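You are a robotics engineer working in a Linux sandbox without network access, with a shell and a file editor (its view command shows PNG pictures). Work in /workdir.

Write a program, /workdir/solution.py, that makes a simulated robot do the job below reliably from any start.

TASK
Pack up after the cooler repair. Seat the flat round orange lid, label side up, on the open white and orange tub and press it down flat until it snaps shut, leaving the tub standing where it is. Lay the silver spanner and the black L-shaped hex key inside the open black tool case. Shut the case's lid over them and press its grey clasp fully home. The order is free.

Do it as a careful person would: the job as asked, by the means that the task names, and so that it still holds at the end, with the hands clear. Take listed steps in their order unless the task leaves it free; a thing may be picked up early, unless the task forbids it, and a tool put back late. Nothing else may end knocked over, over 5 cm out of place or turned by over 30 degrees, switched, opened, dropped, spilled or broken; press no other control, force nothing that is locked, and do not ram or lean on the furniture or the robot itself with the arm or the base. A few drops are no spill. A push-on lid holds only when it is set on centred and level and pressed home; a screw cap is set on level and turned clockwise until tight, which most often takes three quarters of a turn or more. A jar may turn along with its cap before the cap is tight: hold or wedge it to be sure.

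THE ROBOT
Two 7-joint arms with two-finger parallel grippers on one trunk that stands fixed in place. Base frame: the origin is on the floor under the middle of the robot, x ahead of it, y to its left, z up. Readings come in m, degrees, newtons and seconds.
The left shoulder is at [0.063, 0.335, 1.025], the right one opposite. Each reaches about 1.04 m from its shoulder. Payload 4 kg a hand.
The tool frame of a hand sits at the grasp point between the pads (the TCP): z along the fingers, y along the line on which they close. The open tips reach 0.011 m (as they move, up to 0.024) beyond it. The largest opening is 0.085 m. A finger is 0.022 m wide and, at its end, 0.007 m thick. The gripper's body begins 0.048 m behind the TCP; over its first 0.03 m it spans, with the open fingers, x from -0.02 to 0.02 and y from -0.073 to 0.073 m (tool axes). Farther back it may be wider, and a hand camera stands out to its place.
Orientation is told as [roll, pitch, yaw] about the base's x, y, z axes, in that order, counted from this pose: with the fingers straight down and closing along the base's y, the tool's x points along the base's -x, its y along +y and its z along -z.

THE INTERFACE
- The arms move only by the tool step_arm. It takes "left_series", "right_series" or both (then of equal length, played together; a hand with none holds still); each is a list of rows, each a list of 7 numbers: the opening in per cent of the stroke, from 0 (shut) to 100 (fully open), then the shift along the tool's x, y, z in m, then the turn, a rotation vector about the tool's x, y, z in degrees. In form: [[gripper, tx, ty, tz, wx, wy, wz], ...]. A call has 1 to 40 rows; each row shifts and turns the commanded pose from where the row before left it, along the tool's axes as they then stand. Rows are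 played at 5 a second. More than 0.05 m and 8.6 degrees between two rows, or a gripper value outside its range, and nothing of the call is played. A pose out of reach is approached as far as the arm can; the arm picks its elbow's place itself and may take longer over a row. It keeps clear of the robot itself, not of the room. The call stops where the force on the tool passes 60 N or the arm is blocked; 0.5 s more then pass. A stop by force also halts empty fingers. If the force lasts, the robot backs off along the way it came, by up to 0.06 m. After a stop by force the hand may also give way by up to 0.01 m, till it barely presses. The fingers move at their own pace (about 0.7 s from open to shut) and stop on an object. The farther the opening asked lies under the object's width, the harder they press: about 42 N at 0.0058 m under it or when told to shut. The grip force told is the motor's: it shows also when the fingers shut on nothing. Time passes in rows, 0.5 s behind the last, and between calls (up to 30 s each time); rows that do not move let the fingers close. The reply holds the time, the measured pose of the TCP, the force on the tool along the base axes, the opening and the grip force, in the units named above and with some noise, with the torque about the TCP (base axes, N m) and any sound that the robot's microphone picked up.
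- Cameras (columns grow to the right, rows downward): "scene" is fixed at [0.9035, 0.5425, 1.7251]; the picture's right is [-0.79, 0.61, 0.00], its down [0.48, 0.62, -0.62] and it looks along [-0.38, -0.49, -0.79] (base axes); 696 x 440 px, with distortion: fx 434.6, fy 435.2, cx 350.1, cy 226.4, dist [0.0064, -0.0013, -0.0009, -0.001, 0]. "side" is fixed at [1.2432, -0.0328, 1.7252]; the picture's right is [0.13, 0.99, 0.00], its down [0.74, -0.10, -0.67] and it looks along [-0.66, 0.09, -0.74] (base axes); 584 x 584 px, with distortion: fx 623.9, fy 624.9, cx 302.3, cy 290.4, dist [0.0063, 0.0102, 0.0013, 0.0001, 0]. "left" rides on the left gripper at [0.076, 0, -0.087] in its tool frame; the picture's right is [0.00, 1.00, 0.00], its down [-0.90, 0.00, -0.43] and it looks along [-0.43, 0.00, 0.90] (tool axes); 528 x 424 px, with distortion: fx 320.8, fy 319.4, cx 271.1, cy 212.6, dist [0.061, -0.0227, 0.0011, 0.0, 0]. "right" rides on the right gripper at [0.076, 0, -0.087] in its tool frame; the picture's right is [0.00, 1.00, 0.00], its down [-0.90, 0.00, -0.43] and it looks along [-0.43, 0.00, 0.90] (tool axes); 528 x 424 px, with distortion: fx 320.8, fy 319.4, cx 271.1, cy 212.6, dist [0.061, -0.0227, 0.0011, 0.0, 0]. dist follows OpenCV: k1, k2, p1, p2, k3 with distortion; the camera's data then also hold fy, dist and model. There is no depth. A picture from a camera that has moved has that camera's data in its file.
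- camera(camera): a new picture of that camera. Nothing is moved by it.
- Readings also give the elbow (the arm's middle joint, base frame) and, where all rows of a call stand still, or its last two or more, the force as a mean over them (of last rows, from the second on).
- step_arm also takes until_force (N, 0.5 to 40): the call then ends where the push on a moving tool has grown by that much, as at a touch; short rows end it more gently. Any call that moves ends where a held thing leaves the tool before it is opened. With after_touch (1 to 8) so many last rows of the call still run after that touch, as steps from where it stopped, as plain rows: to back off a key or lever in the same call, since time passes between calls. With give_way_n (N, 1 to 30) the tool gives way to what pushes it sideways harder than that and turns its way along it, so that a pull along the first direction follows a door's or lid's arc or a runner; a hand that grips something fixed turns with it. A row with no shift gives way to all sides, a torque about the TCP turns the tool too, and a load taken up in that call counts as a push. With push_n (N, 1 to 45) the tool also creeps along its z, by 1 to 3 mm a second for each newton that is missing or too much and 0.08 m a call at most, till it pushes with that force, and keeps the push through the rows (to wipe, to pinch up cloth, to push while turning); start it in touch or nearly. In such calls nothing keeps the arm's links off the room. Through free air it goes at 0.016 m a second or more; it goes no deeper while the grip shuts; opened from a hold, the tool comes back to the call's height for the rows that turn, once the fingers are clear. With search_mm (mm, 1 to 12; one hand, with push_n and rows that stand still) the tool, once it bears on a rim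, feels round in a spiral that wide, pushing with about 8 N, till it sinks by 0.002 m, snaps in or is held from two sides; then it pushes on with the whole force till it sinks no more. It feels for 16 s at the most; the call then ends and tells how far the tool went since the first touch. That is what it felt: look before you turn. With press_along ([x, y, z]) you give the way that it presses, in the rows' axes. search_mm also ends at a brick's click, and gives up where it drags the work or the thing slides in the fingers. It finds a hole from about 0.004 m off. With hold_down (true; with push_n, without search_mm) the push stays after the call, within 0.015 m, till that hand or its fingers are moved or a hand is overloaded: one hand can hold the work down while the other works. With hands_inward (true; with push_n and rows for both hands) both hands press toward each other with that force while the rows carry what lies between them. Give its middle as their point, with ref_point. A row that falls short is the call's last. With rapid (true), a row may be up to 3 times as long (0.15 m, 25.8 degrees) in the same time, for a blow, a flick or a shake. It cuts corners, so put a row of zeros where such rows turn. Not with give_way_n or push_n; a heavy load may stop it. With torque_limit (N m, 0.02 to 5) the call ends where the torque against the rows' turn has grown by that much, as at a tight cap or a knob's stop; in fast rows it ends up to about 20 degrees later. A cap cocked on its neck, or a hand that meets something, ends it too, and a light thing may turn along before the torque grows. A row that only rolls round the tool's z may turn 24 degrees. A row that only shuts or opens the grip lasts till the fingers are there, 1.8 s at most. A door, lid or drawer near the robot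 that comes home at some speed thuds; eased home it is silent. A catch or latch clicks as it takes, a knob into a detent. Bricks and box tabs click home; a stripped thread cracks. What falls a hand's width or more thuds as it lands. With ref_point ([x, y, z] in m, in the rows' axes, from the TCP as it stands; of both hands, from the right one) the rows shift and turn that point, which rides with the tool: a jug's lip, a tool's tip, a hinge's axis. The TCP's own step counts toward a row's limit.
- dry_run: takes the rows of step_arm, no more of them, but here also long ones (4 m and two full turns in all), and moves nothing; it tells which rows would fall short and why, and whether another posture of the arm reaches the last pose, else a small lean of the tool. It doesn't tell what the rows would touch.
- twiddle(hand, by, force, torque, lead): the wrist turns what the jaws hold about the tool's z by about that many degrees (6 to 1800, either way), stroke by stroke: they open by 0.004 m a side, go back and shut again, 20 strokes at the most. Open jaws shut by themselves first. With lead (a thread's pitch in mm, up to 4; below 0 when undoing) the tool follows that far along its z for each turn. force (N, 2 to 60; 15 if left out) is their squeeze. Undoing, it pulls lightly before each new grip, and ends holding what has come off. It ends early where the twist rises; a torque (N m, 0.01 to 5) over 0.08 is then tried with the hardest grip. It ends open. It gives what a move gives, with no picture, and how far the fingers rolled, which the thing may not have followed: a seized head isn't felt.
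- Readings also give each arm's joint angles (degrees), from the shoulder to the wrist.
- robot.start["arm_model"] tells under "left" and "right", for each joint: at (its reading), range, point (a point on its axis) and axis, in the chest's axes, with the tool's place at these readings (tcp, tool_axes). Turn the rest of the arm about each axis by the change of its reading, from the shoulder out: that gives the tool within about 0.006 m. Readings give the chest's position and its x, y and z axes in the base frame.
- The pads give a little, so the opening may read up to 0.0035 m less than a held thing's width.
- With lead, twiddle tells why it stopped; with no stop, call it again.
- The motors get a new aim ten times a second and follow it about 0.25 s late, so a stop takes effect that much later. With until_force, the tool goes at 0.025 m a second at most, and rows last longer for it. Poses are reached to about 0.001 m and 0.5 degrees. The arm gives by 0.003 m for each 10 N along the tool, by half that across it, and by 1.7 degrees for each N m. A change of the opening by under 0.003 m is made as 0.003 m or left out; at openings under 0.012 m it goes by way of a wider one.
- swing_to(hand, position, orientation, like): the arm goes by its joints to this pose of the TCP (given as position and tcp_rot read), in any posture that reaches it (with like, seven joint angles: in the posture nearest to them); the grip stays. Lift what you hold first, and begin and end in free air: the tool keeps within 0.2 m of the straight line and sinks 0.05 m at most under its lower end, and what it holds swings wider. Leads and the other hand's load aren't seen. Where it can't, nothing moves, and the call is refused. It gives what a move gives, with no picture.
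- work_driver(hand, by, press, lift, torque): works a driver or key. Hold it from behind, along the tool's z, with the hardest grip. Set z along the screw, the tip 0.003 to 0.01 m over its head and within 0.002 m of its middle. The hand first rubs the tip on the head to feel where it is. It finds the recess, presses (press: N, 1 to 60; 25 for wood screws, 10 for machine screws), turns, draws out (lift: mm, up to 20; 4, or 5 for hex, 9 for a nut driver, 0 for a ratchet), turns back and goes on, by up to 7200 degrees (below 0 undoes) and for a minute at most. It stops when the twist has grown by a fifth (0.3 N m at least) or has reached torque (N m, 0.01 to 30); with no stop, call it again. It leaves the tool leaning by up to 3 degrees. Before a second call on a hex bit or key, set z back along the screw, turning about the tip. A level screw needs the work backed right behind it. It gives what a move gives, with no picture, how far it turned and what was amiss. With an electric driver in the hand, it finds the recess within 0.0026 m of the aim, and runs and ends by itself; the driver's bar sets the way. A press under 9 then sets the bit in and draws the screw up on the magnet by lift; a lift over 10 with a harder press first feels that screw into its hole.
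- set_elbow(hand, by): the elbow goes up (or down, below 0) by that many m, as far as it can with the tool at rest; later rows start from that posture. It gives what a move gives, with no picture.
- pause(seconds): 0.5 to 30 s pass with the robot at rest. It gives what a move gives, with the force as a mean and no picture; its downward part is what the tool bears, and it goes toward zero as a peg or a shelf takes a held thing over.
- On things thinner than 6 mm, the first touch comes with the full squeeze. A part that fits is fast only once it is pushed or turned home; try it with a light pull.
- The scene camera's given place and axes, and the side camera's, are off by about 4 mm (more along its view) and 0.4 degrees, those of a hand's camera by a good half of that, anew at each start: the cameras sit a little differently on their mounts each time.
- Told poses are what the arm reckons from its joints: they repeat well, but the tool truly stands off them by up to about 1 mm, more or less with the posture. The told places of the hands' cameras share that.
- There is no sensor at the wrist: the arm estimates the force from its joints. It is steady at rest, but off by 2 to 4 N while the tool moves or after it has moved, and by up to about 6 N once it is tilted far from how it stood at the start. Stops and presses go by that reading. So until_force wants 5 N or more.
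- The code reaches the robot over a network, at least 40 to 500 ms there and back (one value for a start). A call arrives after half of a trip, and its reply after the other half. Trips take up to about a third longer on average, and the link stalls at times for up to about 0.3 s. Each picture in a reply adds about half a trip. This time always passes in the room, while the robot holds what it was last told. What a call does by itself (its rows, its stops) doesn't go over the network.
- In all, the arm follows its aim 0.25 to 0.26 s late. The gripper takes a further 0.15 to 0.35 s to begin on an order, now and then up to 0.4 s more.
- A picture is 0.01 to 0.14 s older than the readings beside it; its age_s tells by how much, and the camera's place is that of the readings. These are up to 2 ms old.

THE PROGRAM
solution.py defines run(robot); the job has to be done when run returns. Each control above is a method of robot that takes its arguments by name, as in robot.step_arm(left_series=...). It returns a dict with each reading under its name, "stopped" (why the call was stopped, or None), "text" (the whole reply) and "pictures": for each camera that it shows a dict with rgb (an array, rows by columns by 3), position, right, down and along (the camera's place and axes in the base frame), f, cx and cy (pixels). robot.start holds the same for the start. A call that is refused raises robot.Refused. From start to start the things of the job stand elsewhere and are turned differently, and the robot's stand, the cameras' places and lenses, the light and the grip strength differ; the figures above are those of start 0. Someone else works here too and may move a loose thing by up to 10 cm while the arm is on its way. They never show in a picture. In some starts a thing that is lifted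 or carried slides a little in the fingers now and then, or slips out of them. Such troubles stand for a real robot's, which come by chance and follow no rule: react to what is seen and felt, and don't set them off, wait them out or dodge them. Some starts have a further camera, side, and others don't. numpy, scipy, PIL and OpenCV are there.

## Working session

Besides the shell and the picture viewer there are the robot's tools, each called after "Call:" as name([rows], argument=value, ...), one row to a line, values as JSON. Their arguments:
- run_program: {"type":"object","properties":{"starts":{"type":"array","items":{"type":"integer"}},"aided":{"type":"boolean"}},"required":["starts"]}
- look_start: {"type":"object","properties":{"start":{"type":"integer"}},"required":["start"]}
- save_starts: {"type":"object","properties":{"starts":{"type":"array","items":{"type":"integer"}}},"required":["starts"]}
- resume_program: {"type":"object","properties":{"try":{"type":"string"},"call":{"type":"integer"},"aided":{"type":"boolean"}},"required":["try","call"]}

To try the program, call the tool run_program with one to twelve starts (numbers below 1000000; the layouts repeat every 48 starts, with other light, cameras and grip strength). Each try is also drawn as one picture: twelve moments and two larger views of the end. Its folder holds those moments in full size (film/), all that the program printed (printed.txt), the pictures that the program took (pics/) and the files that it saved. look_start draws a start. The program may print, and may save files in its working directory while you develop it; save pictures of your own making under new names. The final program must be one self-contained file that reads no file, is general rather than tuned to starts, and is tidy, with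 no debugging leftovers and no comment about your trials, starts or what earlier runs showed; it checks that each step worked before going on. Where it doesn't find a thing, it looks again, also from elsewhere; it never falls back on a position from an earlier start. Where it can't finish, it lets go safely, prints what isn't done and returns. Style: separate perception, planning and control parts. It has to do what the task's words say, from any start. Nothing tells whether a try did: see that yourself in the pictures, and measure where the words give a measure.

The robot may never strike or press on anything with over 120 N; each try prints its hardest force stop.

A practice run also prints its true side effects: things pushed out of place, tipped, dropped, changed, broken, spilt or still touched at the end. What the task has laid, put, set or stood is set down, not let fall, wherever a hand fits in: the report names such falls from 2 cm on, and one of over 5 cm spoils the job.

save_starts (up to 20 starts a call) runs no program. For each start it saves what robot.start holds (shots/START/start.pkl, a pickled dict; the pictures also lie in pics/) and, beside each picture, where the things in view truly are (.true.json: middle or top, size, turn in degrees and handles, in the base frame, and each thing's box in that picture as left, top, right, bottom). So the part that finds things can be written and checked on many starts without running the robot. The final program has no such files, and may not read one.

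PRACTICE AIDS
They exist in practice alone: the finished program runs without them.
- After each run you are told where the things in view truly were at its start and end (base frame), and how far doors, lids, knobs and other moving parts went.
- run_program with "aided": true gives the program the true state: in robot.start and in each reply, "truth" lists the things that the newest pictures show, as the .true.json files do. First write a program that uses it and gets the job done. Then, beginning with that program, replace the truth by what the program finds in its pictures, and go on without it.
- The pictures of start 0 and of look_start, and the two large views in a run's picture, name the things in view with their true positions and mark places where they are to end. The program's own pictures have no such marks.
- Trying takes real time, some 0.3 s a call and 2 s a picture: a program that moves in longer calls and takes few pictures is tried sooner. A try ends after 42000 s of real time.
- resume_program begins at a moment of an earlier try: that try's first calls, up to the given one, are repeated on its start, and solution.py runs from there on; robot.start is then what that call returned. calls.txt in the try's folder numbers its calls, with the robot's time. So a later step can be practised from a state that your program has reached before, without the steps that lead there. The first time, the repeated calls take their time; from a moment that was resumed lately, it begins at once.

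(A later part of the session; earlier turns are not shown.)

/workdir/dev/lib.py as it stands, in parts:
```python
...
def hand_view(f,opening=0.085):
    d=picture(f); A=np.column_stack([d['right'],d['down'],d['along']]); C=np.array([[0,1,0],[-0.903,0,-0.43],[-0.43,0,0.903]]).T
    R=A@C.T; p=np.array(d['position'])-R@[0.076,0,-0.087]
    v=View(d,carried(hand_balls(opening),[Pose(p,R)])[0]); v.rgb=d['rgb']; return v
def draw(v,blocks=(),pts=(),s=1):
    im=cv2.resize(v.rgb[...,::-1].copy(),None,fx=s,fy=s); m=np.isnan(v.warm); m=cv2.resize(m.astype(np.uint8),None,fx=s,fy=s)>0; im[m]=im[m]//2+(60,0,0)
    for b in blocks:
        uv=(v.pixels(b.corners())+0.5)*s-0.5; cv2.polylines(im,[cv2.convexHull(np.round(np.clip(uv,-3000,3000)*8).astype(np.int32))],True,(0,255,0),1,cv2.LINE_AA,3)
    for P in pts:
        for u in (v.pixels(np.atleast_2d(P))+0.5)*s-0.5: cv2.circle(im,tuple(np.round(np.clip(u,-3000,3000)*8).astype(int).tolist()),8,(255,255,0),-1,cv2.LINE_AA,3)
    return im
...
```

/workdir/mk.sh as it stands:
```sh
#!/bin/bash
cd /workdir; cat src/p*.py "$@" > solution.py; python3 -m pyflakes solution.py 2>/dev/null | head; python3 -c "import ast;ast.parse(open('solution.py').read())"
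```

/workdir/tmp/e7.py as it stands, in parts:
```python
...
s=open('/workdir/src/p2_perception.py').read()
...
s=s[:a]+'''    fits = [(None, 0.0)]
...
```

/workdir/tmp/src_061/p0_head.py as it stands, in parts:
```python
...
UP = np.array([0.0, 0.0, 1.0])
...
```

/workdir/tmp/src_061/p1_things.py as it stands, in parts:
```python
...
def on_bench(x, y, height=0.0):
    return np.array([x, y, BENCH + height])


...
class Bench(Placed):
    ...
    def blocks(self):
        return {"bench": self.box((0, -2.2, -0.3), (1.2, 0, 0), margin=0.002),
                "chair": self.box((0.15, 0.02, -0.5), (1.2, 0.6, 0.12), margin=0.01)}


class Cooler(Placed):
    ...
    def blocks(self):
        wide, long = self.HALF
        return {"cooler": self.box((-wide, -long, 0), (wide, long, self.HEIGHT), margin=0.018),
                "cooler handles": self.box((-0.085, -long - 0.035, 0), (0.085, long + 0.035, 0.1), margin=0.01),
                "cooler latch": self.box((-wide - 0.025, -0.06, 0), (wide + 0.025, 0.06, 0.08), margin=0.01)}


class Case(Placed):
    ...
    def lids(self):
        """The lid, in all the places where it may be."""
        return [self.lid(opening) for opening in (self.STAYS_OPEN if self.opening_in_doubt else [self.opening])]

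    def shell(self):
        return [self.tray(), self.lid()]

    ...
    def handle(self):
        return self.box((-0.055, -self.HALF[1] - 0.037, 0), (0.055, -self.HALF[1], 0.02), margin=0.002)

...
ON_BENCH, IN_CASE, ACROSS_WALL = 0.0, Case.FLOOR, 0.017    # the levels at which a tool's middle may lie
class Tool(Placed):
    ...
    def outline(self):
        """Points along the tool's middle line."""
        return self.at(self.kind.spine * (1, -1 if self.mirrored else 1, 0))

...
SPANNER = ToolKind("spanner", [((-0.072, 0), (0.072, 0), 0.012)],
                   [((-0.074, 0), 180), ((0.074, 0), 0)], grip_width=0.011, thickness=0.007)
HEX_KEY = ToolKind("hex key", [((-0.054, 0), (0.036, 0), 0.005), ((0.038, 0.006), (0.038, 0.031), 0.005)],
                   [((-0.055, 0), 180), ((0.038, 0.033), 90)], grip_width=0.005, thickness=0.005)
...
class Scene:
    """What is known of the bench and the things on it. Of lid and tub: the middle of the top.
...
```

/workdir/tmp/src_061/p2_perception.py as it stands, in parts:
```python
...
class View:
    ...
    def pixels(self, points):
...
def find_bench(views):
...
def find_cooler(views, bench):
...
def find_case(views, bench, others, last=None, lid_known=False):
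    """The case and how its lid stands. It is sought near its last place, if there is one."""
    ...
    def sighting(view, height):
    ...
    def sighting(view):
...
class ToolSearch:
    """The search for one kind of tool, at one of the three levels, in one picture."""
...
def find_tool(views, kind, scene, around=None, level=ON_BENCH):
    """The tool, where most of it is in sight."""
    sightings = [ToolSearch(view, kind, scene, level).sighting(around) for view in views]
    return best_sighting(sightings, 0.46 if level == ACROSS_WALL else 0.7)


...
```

View /workdir/tmp/m.png

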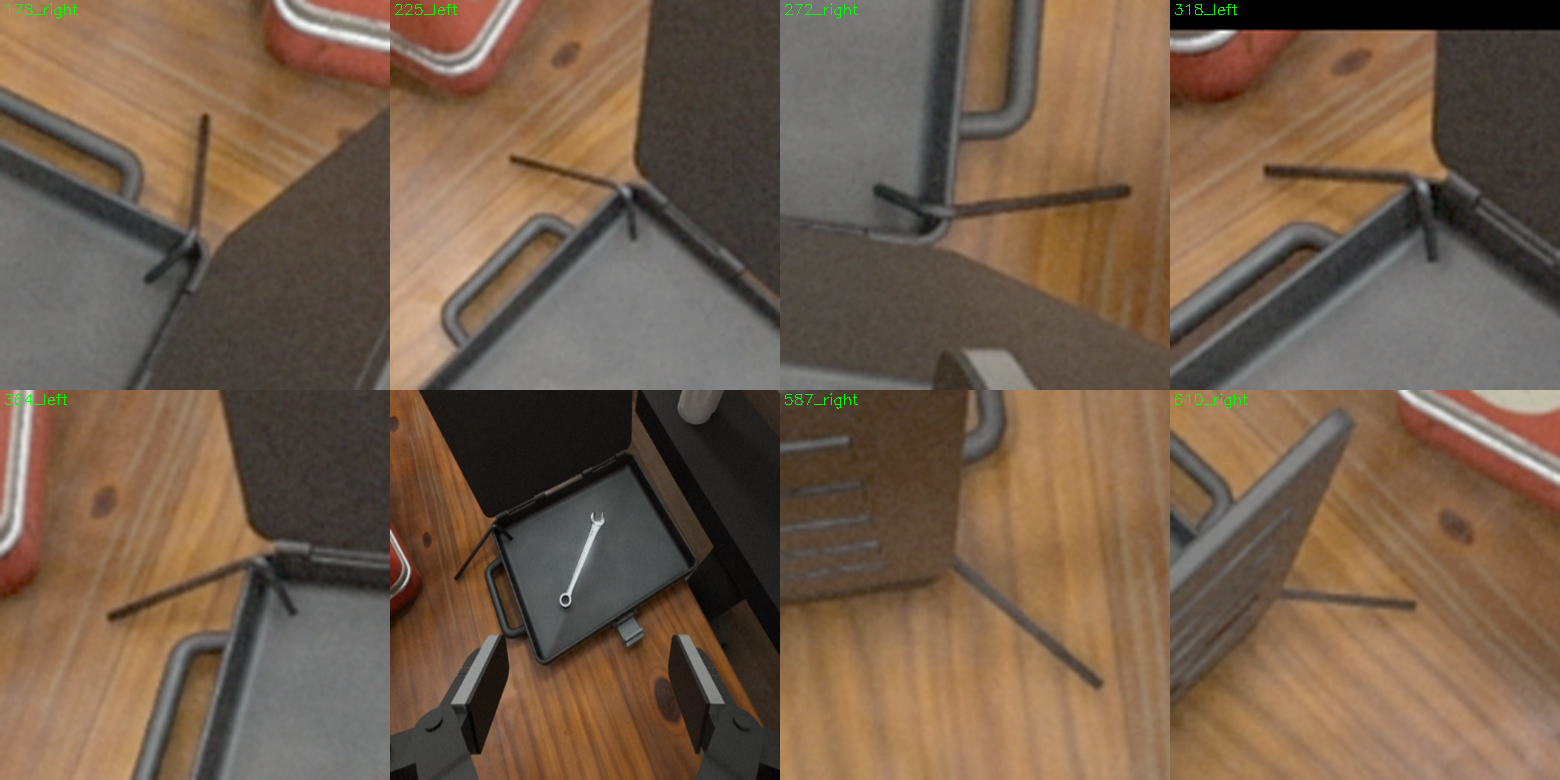

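```bash
cd /workdir && cat dev/lib.py; cat dev/t_38.py; cat dev/t_195.py; cat dev/trace.py; sed -n 284,336p src/p2_perception.py
```

```text
import glob,json,pickle,time,sys,os,warnings
def source(parts='p0 p1 p2 p3'):
    return ''.join(open(glob.glob(f'/workdir/src/{p}_*.py')[0]).read() for p in parts.split())
exec(source())
def picture(f):
    d=json.load(open(f.replace('.png','.json'))); d['rgb']=cv2.imread(f)[...,::-1].copy(); return d
def hand_view(f,opening=0.085):
    d=picture(f); A=np.column_stack([d['right'],d['down'],d['along']]); C=np.array([[0,1,0],[-0.903,0,-0.43],[-0.43,0,0.903]]).T
    R=A@C.T; p=np.array(d['position'])-R@[0.076,0,-0.087]
    v=View(d,carried(hand_balls(opening),[Pose(p,R)])[0]); v.rgb=d['rgb']; return v
def draw(v,blocks=(),pts=(),s=1):
    im=cv2.resize(v.rgb[...,::-1].copy(),None,fx=s,fy=s); m=np.isnan(v.warm); m=cv2.resize(m.astype(np.uint8),None,fx=s,fy=s)>0; im[m]=im[m]//2+(60,0,0)
    for b in blocks:
        uv=(v.pixels(b.corners())+0.5)*s-0.5; cv2.polylines(im,[cv2.convexHull(np.round(np.clip(uv,-3000,3000)*8).astype(np.int32))],True,(0,255,0),1,cv2.LINE_AA,3)
    for P in pts:
        for u in (v.pixels(np.atleast_2d(P))+0.5)*s-0.5: cv2.circle(im,tuple(np.round(np.clip(u,-3000,3000)*8).astype(int).tolist()),8,(255,255,0),-1,cv2.LINE_AA,3)
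    return im
def true_case(T):
    L=T['tool case lid']; f=np.cross([0,0,1],L['axis']); yaw=yaw_of(f)
    if 'tool case clasp' in T: yaw=yaw_of(np.array(T['tool case clasp']['pivot'])-L['pivot'])
    c=np.array(L['pivot'])+0.101*heading(yaw); return Case(c[0],c[1],yaw,L['now'])
def wrap(a,m=360): return (a+m/2)%m-m/2
sys.path.insert(0,'/workdir/dev')
from lay import layout
def true_scene(n):
    T=layout(n); st=pickle.load(open(f'/workdir/shots/{n}/start.pkl','rb')); sc=Scene()
    V=[View(st['pictures'][c],np.zeros((0,4))) for c in st['pictures'] if c not in HANDS]
    if 'lid' in T: lid=np.array(T['lid']['centre'])
    else: lid=max((on_bench(x,y,LID_HEIGHT) for x in np.arange(0.37,0.58,0.05) for y in(0.22,0.27,0.32)),key=lambda c:max(climb(lambda p:label_agreement(v,c+[*p,0]),(0,0),(0.004,0.004),1)[1] for v in V))
    lid[2]=BENCH+LID_HEIGHT; sc.lid=lid; sc.bench=Bench(lid[0]-0.09,lid[1]+0.33,0); sc.cooler=Cooler(*(sc.bench.origin[:2]+[0.606,-0.935]),16)
    sc.case=true_case(T); sc.tub=on_bench(*T['hand cleaner tub']['centre'][:2],TUB_HEIGHT); sc.clutter=[upright_cylinder(on_bench(lid[0]+0.41,lid[1]+0.09),0.07,0.05)]
    for k in(SPANNER,HEX_KEY):
        t=T[k.name]; c=np.array(t['centre'])+(yawed(t['yaw'])@[0.007,-0.0155,0] if k is HEX_KEY else 0); sc.tools[k]=Tool(k,c[0],c[1],t['yaw'])
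    return st,sc
def tool_sighting(view,kind,scene,around,level): return ToolSearch(view,kind,scene,level).sighting(around)
exec(open('/workdir/dev/lib.py').read())
warnings.simplefilter('ignore')
P='/workdir/runs/059_start38/pics/'
V=[hand_view(P+f+'.png') for f in('008_left','009_right','013_left')]; bench=find_bench(V); cooler=find_cooler(V,bench)
others=list(cooler.blocks().values())
c=find_case(V,bench,others); print(c.origin.round(3),c.yaw,c.opening,c.opening_in_doubt)
out=[]
for a,b,d in(('159_left','160_right','166_left'),('181_left','182_right','186_left')):
    V=[hand_view(P+f+'.png') for f in(a,b)]
    k=find_case(V,bench,others,c); print(k.origin.round(3),k.yaw,k.opening,k.opening_in_doubt)
    v=hand_view(P+d+'.png')
    out+=[draw(V[0],k.shell()+[k.lid(105)]),draw(v,k.shell()+[k.lid(105)])]
    for op in(90,93,96,99,102,105):
        kk=Case(*k.origin[:2],k.yaw,op); t=[]
        for vv in V+[v]:
            w=case_evidence(vv,bench); w=np.where(vv.silhouette(others),np.minimum(w,0),w); t.append(w[vv.silhouette(kk.shell())].sum().round())
        print(op,t)
cv2.imwrite('/workdir/tmp/m1.png',np.vstack([np.hstack(out[:2]),np.hstack(out[2:])]))
exec(open('/workdir/dev/lib.py').read())
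warnings.simplefilter('ignore')
st,sc=true_scene(3)
P='/workdir/runs/062_start195/pics/'
v=hand_view(P+'045_right.png')
sp=find_tool([v],SPANNER,sc,on_bench(0.612,0.053),IN_CASE); print(sp and (sp.origin,sp.yaw))
sc.stowed[SPANNER]=Tool(SPANNER,0.612,0.053,15,level=IN_CASE); del sc.tools[SPANNER]
arms={h:Arm(st,h) for h in HANDS}
Q={h:arms[h].postures(parking_options(h)[0].poses[0])[0] for h in HANDS}
for doubt in(False,True):
    sc.case.opening_in_doubt=doubt
    pl=Planner(arms,sc,Q); tool=sc.tools[HEX_KEY]
    plan=plan_tool_transfer(pl,sc,tool,stowing_options); print(plan.hand,plan.cost,plan.lean,plan.side)
    later=pl.supposing(plan.hand,plan.postures[-1]); grip=tool_grip_pose(tool,plan.lean,plan.side,plan.off_middle)
    for o in itertools.islice(later.plans(stowing_options(later,sc,plan.hand,tool,grip)),8):
        print('  ',round(float(o.cost),2),o.laid.origin[:2].round(3),round(o.laid.yaw),room_between(o.laid.outline()[None],sc.stowed.values()).round(3),sc.case.room_inside(o.laid.outline()).round(3))


# ---- development tracing
import json as _json, pickle as _pickle, time as _time, traceback as _tb, sys as _sys
_log=open('trace.txt','w'); _views=[]; _T={}; _n=[0]
def _where():
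    return '<'.join([f.name for f in _tb.extract_stack()[:-2] if f.name not in('play','follow','run','<module>','attempt','_run','_run_code','_run_module_as_main')][::-1][:3])
def _brief(reply):
    o=''
    for t in reply.get('truth',[]):
        k=t['name']+(' body' if t['name']=='tool case' and 'top' not in t else ''); v=[t.get(x) for x in('centre','yaw','tilt','now') if x in t]
        if k not in _T or str(_T[k][0])!=str(v): o+=f' | {k[-9:]} {v}'.replace(', ',' ')
        _T[k]=(v,t)
    return o
_note=Body.note
def _traced_note(self,reply):
    old=self.readings; _note(self,reply); _n[0]+=1
    h=max(HANDS,key=lambda h:np.abs(np.subtract(reply[h+'_joint angles'],old[h+'_joint angles'])).sum()+1000*abs(reply[h+'_grip_width']-old[h+'_grip_width']))
    print(_n[0],f"{reply['clock']:.0f}",_where(),h[0],reply[h+'_position'],'F',reply[h+'_wrist_force'],'w',reply[h+'_grip_width'],(reply['stopped'] or '')[:70],re.findall(r'heard: .*',reply['text']) or '',_brief(reply),file=_log,flush=True)
Body.note=_traced_note
_vinit=View.__init__
def _traced_view(station,camera):
    self=station.body; real=self.robot; got=[]
    class Spy:
        Refused=real.Refused
        def camera(s,**k): got.append(real.camera(**k)); return got[0]
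    def init(v,picture,*a): _vinit(v,picture,*a); got[1:]=a[:1]
    self.robot=Spy(); View.__init__=init
    try: v=_view(station,camera)
    finally: self.robot=real; View.__init__=_vinit
    _n[0]+=1; print(_n[0],"VIEW",len(_views),camera,_where()[:30],_brief(got[0]),file=_log,flush=True)
    _views.append(dict(call=_n[0],camera=camera,where=_where(),balls=got[1],eye=v.eye,truth={k:x[1] for k,x in _T.items()},seen=[t['name'] for t in got[0].get('truth',[])])); _pickle.dump(_views,open('views.pkl','wb'))
    return v
_view=Station.view; Station.view=_traced_view
def _show(x):
    if isinstance(x,Placed): return f"{x.origin[:2].round(4)} {wrapped(x.yaw):.1f} {getattr(x,'opening','')}{'?' if getattr(x,'opening_in_doubt',0) else ''}{getattr(x,'level','')}"
    if isinstance(x,Mount): return f'{(x.shift*1000).round(1)} {x.quality:.2f}'
    if isinstance(x,Option): return f"{x.hand} {x.cost:.2f} "+str({k:np.round(v,2).tolist() for k,v in vars(x).items() if k in('leans','lean','side','back','off_middle')})
    return str(np.round(x,4)) if isinstance(x,np.ndarray) else str(x)[:80]
def _spy(name):
    f=globals()[name]
    def g(*a,**k):
        t=_time.process_time(); r=f(*a,**k); print('     ',name,_show(r),f'{_time.process_time()-t:.1f}s',file=_log,flush=True); return r
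    globals()[name]=g
for _f in [n for n in list(globals()) if n.startswith(('find_','plan_')) and n not in('find_border','find_circle','find_mount','find_lying_lid')]: _spy(_f)
def _plain(x):
    if isinstance(x,(Placed,Block,Scene)): return ('obj',type(x).__name__,_plain(vars(x)))
    if isinstance(x,ToolKind): return ('kind',x.name)
    if isinstance(x,dict): return ('dict',[(_plain(k),_plain(v)) for k,v in x.items()])
    if isinstance(x,list): return [_plain(v) for v in x]
    return x
_withdraw=Station.withdraw; _dumps=[]
def _traced_withdraw(self):
    print('      SETBACK',len(_dumps),_sys.exc_info()[1],file=_log,flush=True)
    _dumps.append((_plain(self.scene),{h:self.body.posture(h) for h in HANDS})); _pickle.dump(_dumps,open('scenes.pkl','wb')); _withdraw(self)
Station.withdraw=_traced_withdraw
_hl=has_left
def has_left(before,after,case):
    r=_hl(before,after,case)
    if r: print('      has_left',file=_log,flush=True)
    return r
def find_case(views, bench, others, last=None, lid_known=False):
    """The case and how its lid stands. It is sought near its last place, if there is one."""
    evidence = []
    for view in views:
        weights = case_evidence(view, bench)
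        evidence.append(np.where(view.silhouette(others), np.minimum(weights, 0), weights))
    if last is None:
        dark = np.vstack([view.ground(0.03)[ndimage.binary_erosion(weights > 0.5, iterations=4)]
                          for view, weights in zip(views, evidence)])
        if len(dark) < 50:
            return None
        centre, yaws = np.median(dark, axis=0), range(0, 360, 20)
    else:
        centre, yaws = last.origin, last.yaw + np.array([-25, 0, 25])

    def under(shell):
        return np.concatenate([weights[view.silhouette(shell)] for view, weights in zip(views, evidence)])

    def covered(case):
        if lid_known and case.opening:      # seen edge-on from close by, each degree of the lid tells
            return max((under([case.tray(), case.lid(end)]) for end in np.linspace(*Case.STAYS_OPEN, 11)), key=np.sum)
        return under(case.shell())

    def fit(opening, free):
        def case_at(p):
            return Case(*p[:3], np.clip(p[3], *Case.STAYS_OPEN) if free else opening)

        shifts = np.arange(-0.1, 0.11, 0.05)
        starts = itertools.product(centre[0] + shifts, centre[1] + shifts, yaws, [opening])
        return case_at(fit_silhouette(views, evidence, lambda p: case_at(p).shell(), starts, (0.02, 0.02, 8, 6 * free)))

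    if lid_known:
        rough = fit(last.opening, False)
        case, quality = fit_case_outline(views, last.put(*rough.origin[:2], rough.yaw))
        unmoved, unmoved_quality = fit_case_outline(views, last)
        if unmoved_quality > 0.7 * quality and covered(unmoved).sum() > 0.85 * covered(case).sum():
            case = unmoved
    else:
        favour_shut = 1.08 if last is not None and last.opening == 0 else 0.8   # a lid seen edge-on hardly shows
        case = max(fit(97, True), fit(0, False),
                   key=lambda found: covered(found).sum() * (1 if found.opening else favour_shut))
        case, _ = fit_case_outline(views, case)
        if case.opening:
            upright, laid_back = (covered(Case(*case.origin[:2], case.yaw, end)).sum() for end in Case.STAYS_OPEN)
            case.opening_in_doubt = covered(case).sum() - min(upright, laid_back) < 70
    black = covered(case)
    return case if black.sum() > max(250, (0.6 if lid_known else 0.7) * np.abs(black).sum()) else None


# ---------------------------------------------------------------- round things

RING = heading(np.arange(0, 360, 10))
```

```bash
cd /workdir && sed -n 125,414p src/p3_planning.py
```

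```text
            if q is not None:
                q = (q + np.pi) % (2 * np.pi) - np.pi
                if self.within(q) and all(np.abs(q - other).max() > 0.25 for other in found):
                    found.append(q)
        return sorted(found, key=self.strain)


class Option:
    """One way to do a step: a hand, the poses it goes through, and what that costs.

    touches names the things that the fingers may touch, ignores those left out of the check.
    load holds balls for what the hand carries. begun tells that the hand is in the first pose
    already. Further details become attributes.
    """

    def __init__(self, cost, hand, poses, opening=0.0, touches=(), ignores=(), load=None, begun=False, **details):
        self.cost, self.hand, self.poses, self.opening = cost, hand, poses, opening
        self.touches, self.ignores, self.load, self.begun = touches, ignores, load, begun
        self.postures = self.route = None   # filled in by the planner; no route means a straight way
        vars(self).update(details)

    def resembles(self, other):
        mine, its = self.poses[0], other.poses[0]
        return (self.hand == other.hand and np.linalg.norm(mine.p - its.p) < 0.04
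                and np.linalg.norm(turn_between(mine.R, its.R)) < 12)


def loaded_hand(opening, load):
    """A hand's balls with its load's put first, and how many of them are meant to touch things."""
    balls = hand_balls(opening)
    return (balls, FINGER_BALLS) if load is None else (np.vstack([load, balls]), FINGER_BALLS + len(load))


class Planner:
    """Picks among options those that the arm reaches clear of everything, and finds the way there."""
    ENOUGH_ROOM = 0.025
    TRAVEL_ROOMS = (0.06, 0.02)     # the room that is wished for on the way, and the least
    TIGHT_ROOMS = (0.012, 0.004, -0.004, -0.02)     # the blocks and balls are larger than what they stand for
    LONGEST, SHORTEST = 0.726, 0.25     # from shoulder to wrist

    def __init__(self, arms, scene, postures, failed=()):
        self.arms, self.postures, self.failed, self.reserved = arms, dict(postures), failed, {}
        self.blocks, self.travel_rooms = scene.blocks(), self.TRAVEL_ROOMS
        self.blocks["pole"] = Block((-0.05, 0, 1.3), (0, 0, 0.6), radius=0.03, margin=0.015)
        self.blocks["platform"] = Block((0.05, 0, 0.7), (0.125, 0.46, 0.04), margin=0.015)
        for hand, arm in arms.items():
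            self.blocks[hand + " shoulder"] = Block(arm.shoulder - 0.14 * UP, (0, 0, 0.16), radius=0.05)

    def supposing(self, hand, q):
        """A planner for the time when this arm stands in that posture."""
        later = copy.copy(self)
        later.postures = {**self.postures, hand: q}
        return later

    def with_blocks(self, changes):
        """A planner for the time when these things stand elsewhere, or are gone (None)."""
        later = copy.copy(self)
        later.blocks = {name: block for name, block in {**self.blocks, **changes}.items() if block}
        return later

    def squeezing(self):
        """A planner for a move that has to be made, even if the way is tight."""
        later = copy.copy(self)
        later.travel_rooms = self.TIGHT_ROOMS
        return later

    def reserving(self, plan):
        """A planner for the other arm, which keeps out of all the room that this plan needs."""
        later, arm = copy.copy(self), self.arms[plan.hand]
        balls = loaded_hand(plan.opening, plan.load)[0]
        postures = [self.postures[plan.hand], *plan.postures[::3], plan.postures[-1]]
        later.reserved = {plan.hand: np.vstack([arm.balls(q, balls) for q in postures])}
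        return later

    def other_arm(self, hand):
        other = other_hand(hand)
        if other in self.reserved:
            return self.reserved[other]
        return self.arms[other].balls(self.postures[other], hand_balls(STROKE / 2))

    def gaps(self, balls, other_arm, touching=0, touches=(), ignores=()):
        """Things by poses: the clearance of these balls (poses by balls by 4), whose first ones may touch some."""
        flat = balls.reshape(-1, 4)
        to_arm = cdist(flat[:, :3], other_arm[:, :3]) - flat[:, 3:] - other_arm[:, 3]
        gaps = [to_arm.reshape(len(balls), -1).min(1) - 0.015]
        for name, block in self.blocks.items():
            if name not in ignores:
                mine = balls[:, touching:] if name in touches else balls
                gaps.append((block.distance(mine[..., :3]) - mine[..., 3]).min(1) - block.margin)
        return np.array(gaps)

    def room(self, balls, other_arm):
        return self.gaps(balls, other_arm).min()

    def hand_gaps(self, option, poses, other_arm):
        balls, touching = loaded_hand(option.opening, option.load)
        return self.gaps(carried(balls, poses), other_arm, touching, option.touches, option.ignores)

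    def crowding(self, room):
        """What it costs to have so little room."""
        return np.where(room > 0, 1.5 * np.maximum(1 - room / self.ENOUGH_ROOM, 0) ** 2, np.inf)

    def within_reach(self, option):
        stretch = self.arms[option.hand].stretch(option.poses)
        return self.SHORTEST < stretch.min() and stretch.max() < self.LONGEST

    def ranked(self, options, others):
        """The options that are in reach and clear of everything, the cheapest first."""
        queue = sorted((option.cost, i, False, option) for i, option in enumerate(options))
        while queue:
            _, i, checked, option = heapq.heappop(queue)
            if checked:
                yield option
            elif self.within_reach(option):
                gaps = self.hand_gaps(option, traced(option.poses), others[option.hand])
                if option.begun:    # what is too near already only must not come nearer
                    gaps += np.maximum(0.004 - gaps[:, :1], 0)
                if gaps.min() > 0:
                    stretch = self.arms[option.hand].stretch(option.poses).max()
                    option.cost += self.crowding(gaps.min()) + 15 * max(stretch - 0.7, 0)
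                    option.cost += 0.6 * sum(map(option.resembles, self.failed))
                    heapq.heappush(queue, (option.cost, i, True, option))

    def plans(self, options, tries=40):
        """The options that can be done, the best first, each with its postures and route."""
        others = {hand: self.other_arm(hand) for hand in HANDS}
        ready = []
        for option in itertools.chain(itertools.islice(self.ranked(options, others), tries), [None]):
            ready.sort(key=lambda plan: plan.cost)
            while ready and (option is None or ready[0].cost < option.cost + 0.2 or len(ready) > 7):
                plan = ready.pop(0)
                if plan.route is None or self.find_route(plan, others[plan.hand]):
                    yield plan
            if option and self.find_postures(option, others[option.hand]):
                ready.append(option)

    def best(self, options):
        return next(self.plans(options), None)

    def travelling_hand(self, option):
        """Empty hands travel open, so that their camera sees."""
        return loaded_hand(STROKE if option.load is None else option.opening, option.load)[0]

    def clear_on_the_way(self, hand, postures, balls, other_arm, wanted):
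        """Whether a way keeps its distance; near its ends, no more than the ends have is asked."""
        rooms = np.array([self.room(self.arms[hand].balls(q, balls)[None], other_arm) for q in postures])
        count = np.arange(len(rooms))
        asked = np.minimum(rooms[0] + 0.003 * count, rooms[-1] + 0.003 * count[::-1]) - 0.004
        return rooms[-1] > 0 and (rooms > np.minimum(asked, wanted)).all()

    def first_postures(self, option, other_arm):
        """Postures in the option's first pose, each with whether it takes a swing to get there."""
        arm, now = self.arms[option.hand], self.postures[option.hand]
        if option.begun:
            return [(now, False)]
        firsts = [(q, True) for q in arm.postures(option.poses[0])[:4]]
        straight = arm.follow(now, between(arm.forward(now)[0], option.poses[0], 0.03, 8))
        if straight and self.clear_on_the_way(option.hand, [now] + straight, self.travelling_hand(option),
                                              other_arm, self.TRAVEL_ROOMS[0]):
            firsts.insert(0, (straight[-1], False))
        return firsts

    def find_postures(self, option, other_arm):
        arm, now = self.arms[option.hand], self.postures[option.hand]
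        way, found = traced(option.poses), []
        for first, swung in self.first_postures(option, other_arm):
            postures = arm.follow(first, way)
            if postures and self.room(np.array([arm.link_balls(q) for q in postures]), other_arm) > 0.01:
                travel = swung * (0.25 + 0.04 * np.abs(first - now).max()) * (1 if option.load is None else 4)
                found.append((max(map(arm.strain, postures)) + travel, postures, [] if swung else None))
        if found:
            strain, option.postures, option.route = min(found, key=lambda entry: entry[0])
            option.cost += strain
        return bool(found)

    def find_route(self, option, other_arm):
        return any(self.find_roomy_route(option, other_arm, wanted) for wanted in self.travel_rooms)

    def find_roomy_route(self, option, other_arm, wanted):
        """Postures to swing through to the option's first one: directly, or by way of higher ones."""
        hand, arm = option.hand, self.arms[option.hand]
        start, goal = self.postures[hand], option.postures[0]
        balls = self.travelling_hand(option)

        def raised(q):
            pose = arm.forward(q)[0]
            shifts = [0.1 * UP, -0.1 * pose.R[:, 2], 0.2 * UP - 0.06 * pose.R[:, 2], (1.27 - pose.p[2]) * UP]
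            ways = [arm.follow(q, between(pose, shifted(pose, shift), 0.05, 90)) for shift in shifts]
            return [way[-1] for way in ways if way]

        def drawn_in(q):
            return np.array([q[0], -0.2, 0.0, 1.3, q[4], np.clip(q[5], -1.3, 1.3), q[6]])

        nodes = [start, goal] + raised(start) + raised(goal) + [drawn_in(start), drawn_in(goal)]
        queue, done = [(0.0, [0])], set()
        while queue:
            length, path = heapq.heappop(queue)
            if path[-1] in done:
                continue
            if len(path) > 1:
                a, b = nodes[path[-2]], nodes[path[-1]]
                steps = np.linspace(a, b, int(np.abs(b - a).max() / 0.07) + 2)
                if not self.clear_on_the_way(hand, steps, balls, other_arm, wanted):
                    continue
            done.add(path[-1])
            if path[-1] == 1:
                option.route = [q for i, j in zip(path, path[1:]) for q in self.short_swings(arm, nodes[i], nodes[j])]
                return True
            for j in set(range(len(nodes))) - done:
                heapq.heappush(queue, (length + 0.3 + np.linalg.norm(nodes[j] - nodes[path[-1]]), path + [j]))
        return False

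    def short_swings(self, arm, a, b):
        """The swing from a to b, cut into pieces in each of which the tool keeps near a straight line."""
        places = np.array([arm.forward(q)[0].p for q in np.linspace(a, b, 7)])
        astray = np.linalg.norm(places - np.linspace(places[0], places[-1], 7), axis=1).max()
        if astray < 0.1 and places[:, 2].min() > min(places[0, 2], places[-1, 2]) - 0.025:
            return [b]
        return self.short_swings(arm, a, (a + b) / 2) + self.short_swings(arm, (a + b) / 2, b)


# ---------------------------------------------------------------- ways to look and to press

CAMERA_AIM = 15     # what lies this far from the fingers' direction shows above their tips
FINGER_HALF_WIDTH, FINGER_END = 0.011, 0.007


def survey_pose(y, x=0.44):
    """High over the bench's front, with the camera looking down and ahead."""
    return Pose(np.array([x, y, 1.35]), tool_axes(leaning(43, 0), heading(0)))


def parking_options(hand):
    """Out of the other arm's way, with a view of this side of the bench."""
    ys = (0.36, 0.46, 0.58) if hand == "left" else (-0.38, -0.48, -0.6)
    return [Option(i, hand, [survey_pose(y)], STROKE) for i, y in enumerate(ys)]


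def viewing_options(planner, target, hands=HANDS, avoid=()):
    """Poses from which a hand's camera has a free sight of the target, away from the eyes in avoid."""
    for hand in hands:
        outward = yaw_of(target - planner.arms[hand].shoulder)
        other_arm = planner.other_arm(hand)
        for far, tilt, swivel in itertools.product((0.4, 0.5, 0.62, 0.74), (5, 18, 32, 44, 54), (0, -35, 35, -70, 70)):
            sight = leaning(tilt, outward + swivel)
            eye = target - far * sight
            line = np.linspace(target - 0.12 * sight, eye, 10)
            if planner.room(np.column_stack([line, np.linspace(0.05, 0.02, 10)])[None], other_arm) < -0.01:
                continue
            across = np.cross(UP, heading(outward + swivel))
            R = tool_axes(turn(across, -CAMERA_AIM) @ sight, heading(outward + swivel) + UP)
            seen_before = sum(np.linalg.norm(eye - old) < 0.15 for old in avoid)
            yield Option(tilt / 50 + abs(swivel) / 300 + far + seen_before, hand,
                         [Pose(eye - R @ CAMERA_PLACE, R)], STROKE)


def tip_on(point, R, opening=0.0):
    """The pose in which the lowest part of the finger tips is on the point."""
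    half = np.array([FINGER_HALF_WIDTH, opening / 2 + FINGER_END])
    lowest = -half * np.clip(R[2, :2] / 0.15, -1, 1)
    tips = point - R[:, :2] @ lowest
    tips[2] = point[2] + np.abs(R[2, :2]) @ half
    return Pose(tips - tip_reach(opening) * R[:, 2], R)


def backed_off(pose, far):
    return shifted(pose, -far * pose.R[:, 2])


def fingertip_axes(planner, hand, point, leans, swivels):
    """(cost, axes) for shut fingers that come down on a point: upright and unturned costs least."""
    outward = yaw_of(point - planner.arms[hand].shoulder)
    for lean in leans:
        for swivel, spin in itertools.product(swivels if lean else (0,), (0, -60, 60, -110, 110)):
            R = tool_axes(leaning(lean, outward + swivel), heading(outward + swivel)) @ yawed(spin)
            yield lean / 50 + abs(swivel) / 400 + abs(spin) / 300, R


def stroke_options(planner, points, touches, leans=(0, 12, 22, 31, 38)):
    """Shut finger tips come down on the first point and go on through the others."""
    for hand in HANDS:
        for cost, R in fingertip_axes(planner, hand, points[0], leans, (0, -30, 30)):
            poses = [tip_on(point, R) for point in points]
            yield Option(cost, hand, [backed_off(poses[0], 0.12), *poses, shifted(poses[-1], 0.03 * UP),
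                                      backed_off(poses[-1], 0.1)], touches=touches)


# ---------------------------------------------------------------- ways to stow a tool

CARRY_HEIGHT = 0.048    # just over the case's wall: a tool that slips does not fall far
```

```bash
cd /workdir && cat > dev/t_237.py <<'EOF'
exec(open('/workdir/dev/lib.py').read())
warnings.simplefilter('ignore')
P='/workdir/runs/065_start237/pics/'
V=[hand_view(P+f+'.png') for f in('006_left','007_right','011_left')]; sc=Scene(); sc.bench=find_bench(V); sc.cooler=find_cooler(V,sc.bench)
print(sc.bench.origin,sc.bench.yaw,sc.cooler.origin,sc.cooler.yaw)
others=list(sc.cooler.blocks().values())
V=[hand_view(P+f+'.png') for f in('126_left','127_right','133_left')]
sc.case=c=find_case(V,sc.bench,others); print(c.origin.round(3),c.yaw,c.opening,c.opening_in_doubt)
out=[]
for n in('163_right','178_right','225_left','272_right','318_left','364_left','510_right','557_left','587_right','610_right'):
    v=hand_view(P+n+'.png'); r=[]
    for level in(ON_BENCH,ACROSS_WALL):
        t,q=ToolSearch(v,HEX_KEY,sc,level).sighting(on_bench(0.66,-0.13)); r.append(t and (t.origin[:2].round(3),round(t.yaw),t.mirrored,round(q,2)))
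    print(n,r)
    im=draw(v,c.shell()+c.lids()+[c.handle()],[t.outline()+0.0195*UP] if t else [],3)
    u=(v.pixels(on_bench(0.65,-0.14))*3).astype(int); im=cv2.copyMakeBorder(im,300,300,300,300,0)
    out.append(im[u[1]+140:u[1]+460,u[0]+140:u[0]+460])
cv2.imwrite('/workdir/tmp/m.png',np.vstack([np.hstack(out[:5]),np.hstack(out[5:])]))
EOF
python3 dev/t_237.py
```

```text
[0.38069209 0.59949857 0.88      ] 0.125 [ 0.98715025 -0.33138829  0.88      ] 17.25
[ 0.499 -0.053  0.88 ] 93.0 105.0 False
163_right [(array([ 0.658, -0.122]), 200, False, np.float64(0.51)), None]
178_right [(array([ 0.657, -0.126]), 204, False, np.float64(0.4)), (array([ 0.641, -0.129]), 202, False, np.float64(0.52))]
225_left [(array([ 0.657, -0.129]), 211, False, np.float64(0.37)), (array([ 0.648, -0.123]), 210, True, np.float64(0.55))]
272_right [(array([ 0.651, -0.122]), 198, False, np.float64(0.4)), (array([ 0.644, -0.126]), 198, True, np.float64(0.58))]
318_left [None, (array([ 0.643, -0.128]), 220, True, np.float64(0.39))]
364_left [(array([ 0.661, -0.136]), 220, False, np.float64(0.37)), (array([ 0.649, -0.124]), 219, True, np.float64(0.49))]
510_right [None, (array([ 0.637, -0.131]), 204, False, np.float64(0.39))]
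557_left [(array([ 0.662, -0.133]), 217, True, np.float64(0.47)), (array([ 0.653, -0.123]), 216, True, np.float64(0.64))]
587_right [(array([ 0.648, -0.157]), 132, False, np.float64(0.48)), (array([ 0.646, -0.164]), 132, False, np.float64(0.68))]
610_right [(array([ 0.654, -0.156]), 130, False, np.float64(0.44)), (array([ 0.646, -0.159]), 130, False, np.float64(0.57))]
```

View /workdir/tmp/m.png

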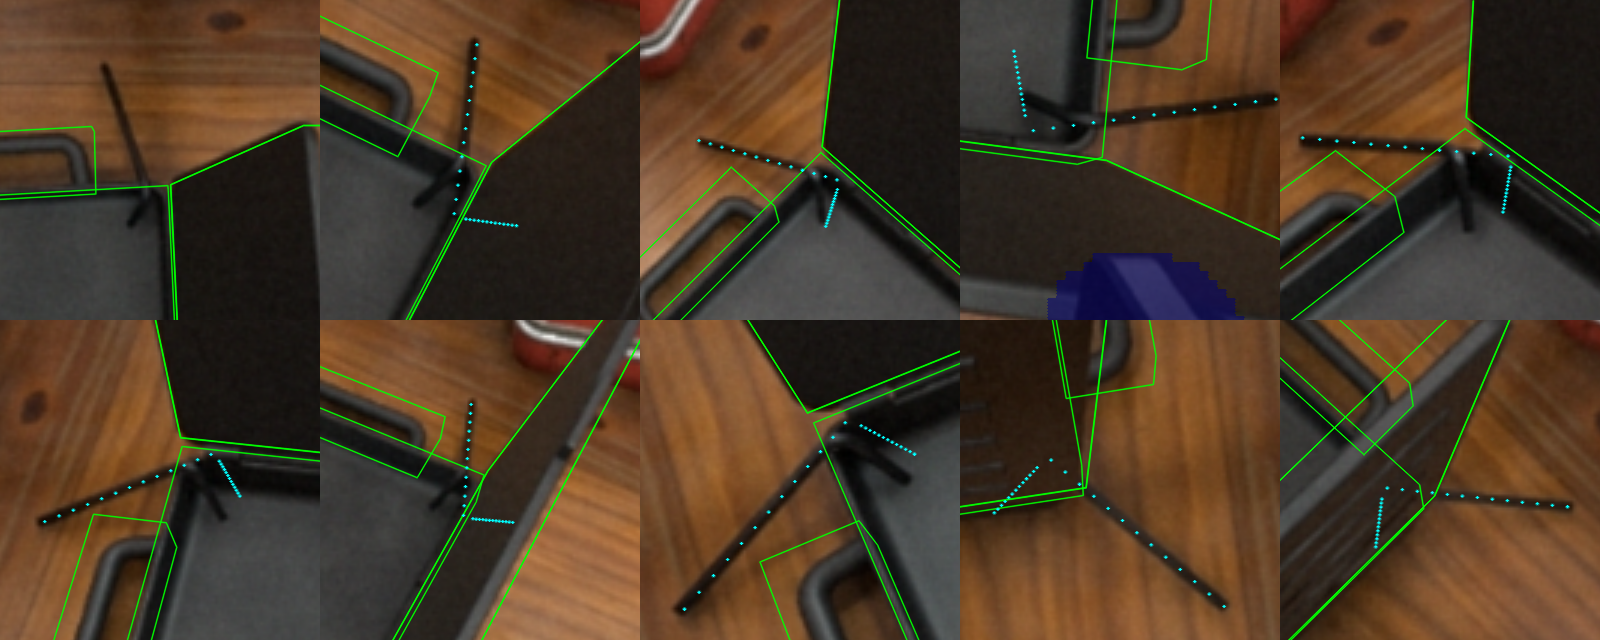

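```bash
cd /workdir && cat > dev/t_237b.py <<'EOF'
exec(open('/workdir/dev/lib.py').read())
warnings.simplefilter('ignore')
P='/workdir/runs/065_start237/pics/'
V=[hand_view(P+f+'.png') for f in('006_left','007_right','011_left')]; sc=Scene(); sc.bench=find_bench(V); sc.cooler=find_cooler(V,sc.bench)
others=list(sc.cooler.blocks().values())
c=None
for grp,n in ((('139_right','137_left','143_left','147_left','151_left','156_left','163_right','167_right'),'178_right'),(('182_left','183_right','187_left','192_left','196_left','200_left','208_right','214_right'),'225_left'),(('229_left','230_right','235_left','240_left','245_left','249_left','256_right','260_right'),'272_right')):
    V=[hand_view(P+f+'.png') for f in grp]
    sc.case=c=find_case(V,sc.bench,others,c); print(c.origin.round(3),c.yaw,c.opening,c.opening_in_doubt)
    v=hand_view(P+n+'.png')
    for doubt in(False,True):
      for stowed in(0,1):
        c.opening_in_doubt=doubt
        sc.stowed={}
        if stowed:
            sp=find_tool([v],SPANNER,sc,c.origin,IN_CASE); sc.stowed={SPANNER:sp} if sp else {}
        t,q=ToolSearch(v,HEX_KEY,sc,ACROSS_WALL).sighting(on_bench(0.66,-0.13)); print(n,doubt,stowed,[ (s.origin.round(3),s.yaw) for s in sc.stowed.values()],t and (t.origin[:2].round(3),round(t.yaw),t.mirrored,round(q,2)))
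EOF
python3 dev/t_237b.py
```

```text
[ 0.5   -0.052  0.88 ] 93.04999999999998 103.75 False
178_right False 0 [] (array([ 0.644, -0.127]), 202, True, np.float64(0.57))
178_right False 1 [(array([ 0.521, -0.048,  0.88 ]), np.float64(41.25))] (array([ 0.644, -0.127]), 202, True, np.float64(0.57))
178_right True 0 [] (array([ 0.646, -0.127]), 204, True, np.float64(0.52))
178_right True 1 [(array([ 0.521, -0.048,  0.88 ]), np.float64(41.25))] (array([ 0.646, -0.127]), 204, True, np.float64(0.52))
[ 0.499 -0.051  0.88 ] 93.10000000000001 104.5 False
225_left False 0 [] (array([ 0.649, -0.123]), 210, True, np.float64(0.56))
225_left False 1 [(array([ 0.516, -0.048,  0.88 ]), np.float64(41.75))] (array([ 0.649, -0.123]), 210, True, np.float64(0.56))
225_left True 0 [] (array([ 0.649, -0.123]), 210, True, np.float64(0.56))
225_left True 1 [(array([ 0.516, -0.048,  0.88 ]), np.float64(41.75))] (array([ 0.649, -0.123]), 210, True, np.float64(0.56))
[ 0.5   -0.052  0.88 ] 93.0 103.75 False
272_right False 0 [] (array([ 0.641, -0.128]), 199, False, np.float64(0.58))
272_right False 1 [(array([ 0.512, -0.048,  0.88 ]), np.float64(42.0))] (array([ 0.641, -0.128]), 199, False, np.float64(0.58))
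272_right True 0 [] (array([ 0.611, -0.006]), 4, False, np.float64(0.27))
272_right True 1 [(array([ 0.515, -0.044,  0.88 ]), np.float64(41.75))] (array([ 0.611, -0.006]), 4, False, np.float64(0.27))
```

```bash
cd /workdir && ./mk.sh dev/trace.py && wc -l solution.py
```

```text
2910 solution.py
```

Call:
resume_program(try="065_start237", call=106, aided=true)

```text
start 237: the program ran to its end; ended at 1466 s after 716 calls; force stops 0; side effects: case key was dropped, not set down; hex key was let fall 24 cm into its place; picture: runs/066_start237/film.png
truly, at the start (base frame, m): hand cleaner tub middle [0.63, 0.265, 0.925], turned -63.0 degrees; spanner middle [0.597, -0.384, 0.883], turned -108.0 degrees; tool case top [0.499, -0.054, 0.884], turned 93.0 degrees; hex key middle [0.605, -0.513, 0.882], turned 36.0 degrees; tool case lid middle [0.505, -0.16, 1.01], turned to 92.1 degrees (shut 0.0, open 105.0); tool case clasp middle [0.493, 0.063, 0.889], turned to 75.0 degrees (shut 0.0, open 75.0); lid middle [0.47, 0.27, 0.885], turned -90.0 degrees; tool case middle [0.517, -0.05, 0.893], turned 93.0 degrees
truly, at the end (base frame, m): hand cleaner tub middle [0.63, 0.265, 0.925], turned -63.0 degrees; spanner middle [0.481, -0.017, 0.887], turned -145.0 degrees; tool case top [0.47, -0.041, 0.884], turned 99.0 degrees; hex key middle [0.632, -0.069, 0.898], turned -142.0 degrees; tool case lid middle [0.471, -0.043, 0.932], turned to 12.7 degrees (shut 0.0, open 105.0); tool case clasp middle [0.453, 0.075, 0.889], turned to 75.0 degrees (shut 0.0, open 75.0); lid middle [0.63, 0.265, 0.968], turned -90.0 degrees
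truly, parts that move: tool case lid turns from 0 (shut) to 105 (open) degrees: 92.1 at the start, 11.1 to 105 on the way, 12.7 at the end; tool case clasp turns from 0 (shut) to 75 (open) degrees: 75 at the start, 74.9 to 75 on the way, 75 at the end; cooler latch turns from 0 (shut) to 90 (open) degrees: -0 at the start, -0 to -0 on the way, -0 at the end; cooler lid turns from 0 (shut) to 100 (open) degrees: -0 at the start, -0 to -0 on the way, -0 at the end; plain end carrying handle turns from 0 (shut) to 168 (open) degrees: -0 at the start, -0 to -0 on the way, -0 at the end
setback: the hex key is not seen
setback: the hex key is not seen
setback: the hex key is not seen
setback: the hex key is not seen
setback: the hex key is not seen
setback: the hex key is not seen
setback: the hex key is not seen
setback: the hex key is not seen
setback: the hex key is not seen
setback: the hex key is not seen
setback: the hex key is not seen
setback: the hex key is not seen
setback: the case is not where it was
setback: the case is not where it was
setback: the shut case is not felt where it should be
setback: the shut case is not felt where it should be
setback: the shut case is not felt where it should be
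setback: the case is not where it was
setback: no way to reach the clasp
setback: the shut case is not felt where it should be
setback: no way to reach the clasp
not done: the case is not shut and clasped
```

```bash
cd /workdir && ./mk.sh && wc -l solution.py && ls runs/066_start237 && grep -n "find_stray\|SETBACK\|plan_tool\|find_tool_again\|pick_tool\|lay_tool\|carry_tool\|sweep\|free_tool\|check_stowed" runs/066_start237/trace.txt | cut -c1-230 | head -90
```

```text
2849 solution.py
calls.txt
film
film.png
pics
printed.txt
scenes.pkl
solution.py
trace.txt
views.pkl
19:      find_stray_tool [ 0.518  -0.0514] 41.8 0.004 0.2s
20:      plan_tool_transfer left 0.68 {'lean': 0, 'side': -1, 'off_middle': 0} 2.4s
22:10 VIEW 4 left confirm_tool<pick_tool<transfe 
24:      find_tool_again [ 0.516  -0.0547] 41.8 0.004 0.1s
25:11 265 grip<pick_tool<transfer_tool l [0.5174, -0.0527, 1.0182] F [1.6, 0.7, 0.5] w 0.03   
26:12 267 move<pick_tool<transfer_tool l [0.5178, -0.0533, 0.9282] F [1.4, 0.6, 0.4] w 0.03   
27:13 269 feel<pick_tool<transfer_tool l [0.5183, -0.0529, 0.9078] F [1.5, 0.8, 1.9] w 0.03   
28:14 270 pick_tool<transfer_tool<stow_tool l [0.5184, -0.0532, 0.9072] F [-0.1, 1.9, 6.1] w 0.03   
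29:15 272 grip<pick_tool<transfer_tool l [0.5183, -0.0532, 0.9082] F [0.1, 1.8, 6.0] w 0.0115    | spanner [[0.518 -0.055 0.887] -138.0 1] | tool case [92.0] | hex key [[0.66 -0.121 0.885] -154.0 122] |  case lid [[0.506 -0.187 1.
30:16 274 move<pick_tool<transfer_tool l [0.5178, -0.0531, 0.9524] F [0.6, 0.0, -1.8] w 0.0115    | spanner [[0.517 -0.055 0.932] -138.0 1]
31:17 276 move<carry_tool<transfer_tool l [0.5165, -0.0343, 0.9531] F [1.6, 0.8, -0.4] w 0.0115    | spanner [[0.515 -0.036 0.932] -153.0 1]
32:18 277 move<lay_tool<transfer_tool l [0.5168, -0.0344, 0.9278] F [0.9, -0.7, 1.6] w 0.0115    | spanner [[0.516 -0.036 0.907] -152.0 1]
33:19 279 feel<lay_tool<transfer_tool l [0.5165, -0.034, 0.9083] F [1.8, 0.4, 1.1] w 0.0115    | spanner [[0.516 -0.036 0.887] -152.0 1]
34:20 281 grip<lay_tool<transfer_tool l [0.5165, -0.0339, 0.9083] F [1.7, 0.4, 1.5] w 0.0296    | hex key [[0.66 -0.121 0.885] -153.0 122]
35:21 283 move<lay_tool<transfer_tool l [0.5161, -0.0344, 1.0328] F [0.8, -0.2, -0.1] w 0.0296   
36:22 285 grip<check_stowed<stow_tool l [0.5161, -0.0344, 1.0325] F [0.8, 0.0, 0.3] w 0.0853   
37:23 VIEW 5 left check_stowed<stow_tool<<lambda 
52:      find_stray_tool None 3.4s
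53:      SETBACK 0 the hex key is not seen
83:      find_stray_tool None 3.0s
84:      SETBACK 1 the hex key is not seen
113:      find_stray_tool None 3.5s
114:      SETBACK 2 the hex key is not seen
145:      find_stray_tool None 3.4s
146:      SETBACK 3 the hex key is not seen
178:      find_stray_tool None 3.4s
179:      SETBACK 4 the hex key is not seen
211:      find_stray_tool None 3.5s
212:      SETBACK 5 the hex key is not seen
244:      find_stray_tool None 3.9s
245:      SETBACK 6 the hex key is not seen
276:      find_stray_tool None 3.6s
277:      SETBACK 7 the hex key is not seen
306:      find_stray_tool None 3.1s
307:      SETBACK 8 the hex key is not seen
404:      find_stray_tool None 3.3s
405:      SETBACK 9 the hex key is not seen
437:      find_stray_tool None 3.3s
438:      SETBACK 10 the hex key is not seen
467:      find_stray_tool None 3.2s
468:      SETBACK 11 the hex key is not seen
497:      find_stray_tool [0.5627 0.0121] 28.5 0.004 3.1s
498:      plan_tool_transfer None 0.0s
530:      SETBACK 12 the case is not where it was
544:      SETBACK 13 the case is not where it was
569:      SETBACK 14 the shut case is not felt where it should be
598:      SETBACK 15 the shut case is not felt where it should be
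629:      SETBACK 16 the shut case is not felt where it should be
655:      SETBACK 17 the case is not where it was
668:      SETBACK 18 no way to reach the clasp
695:      SETBACK 19 the shut case is not felt where it should be
712:      SETBACK 20 no way to reach the clasp
```

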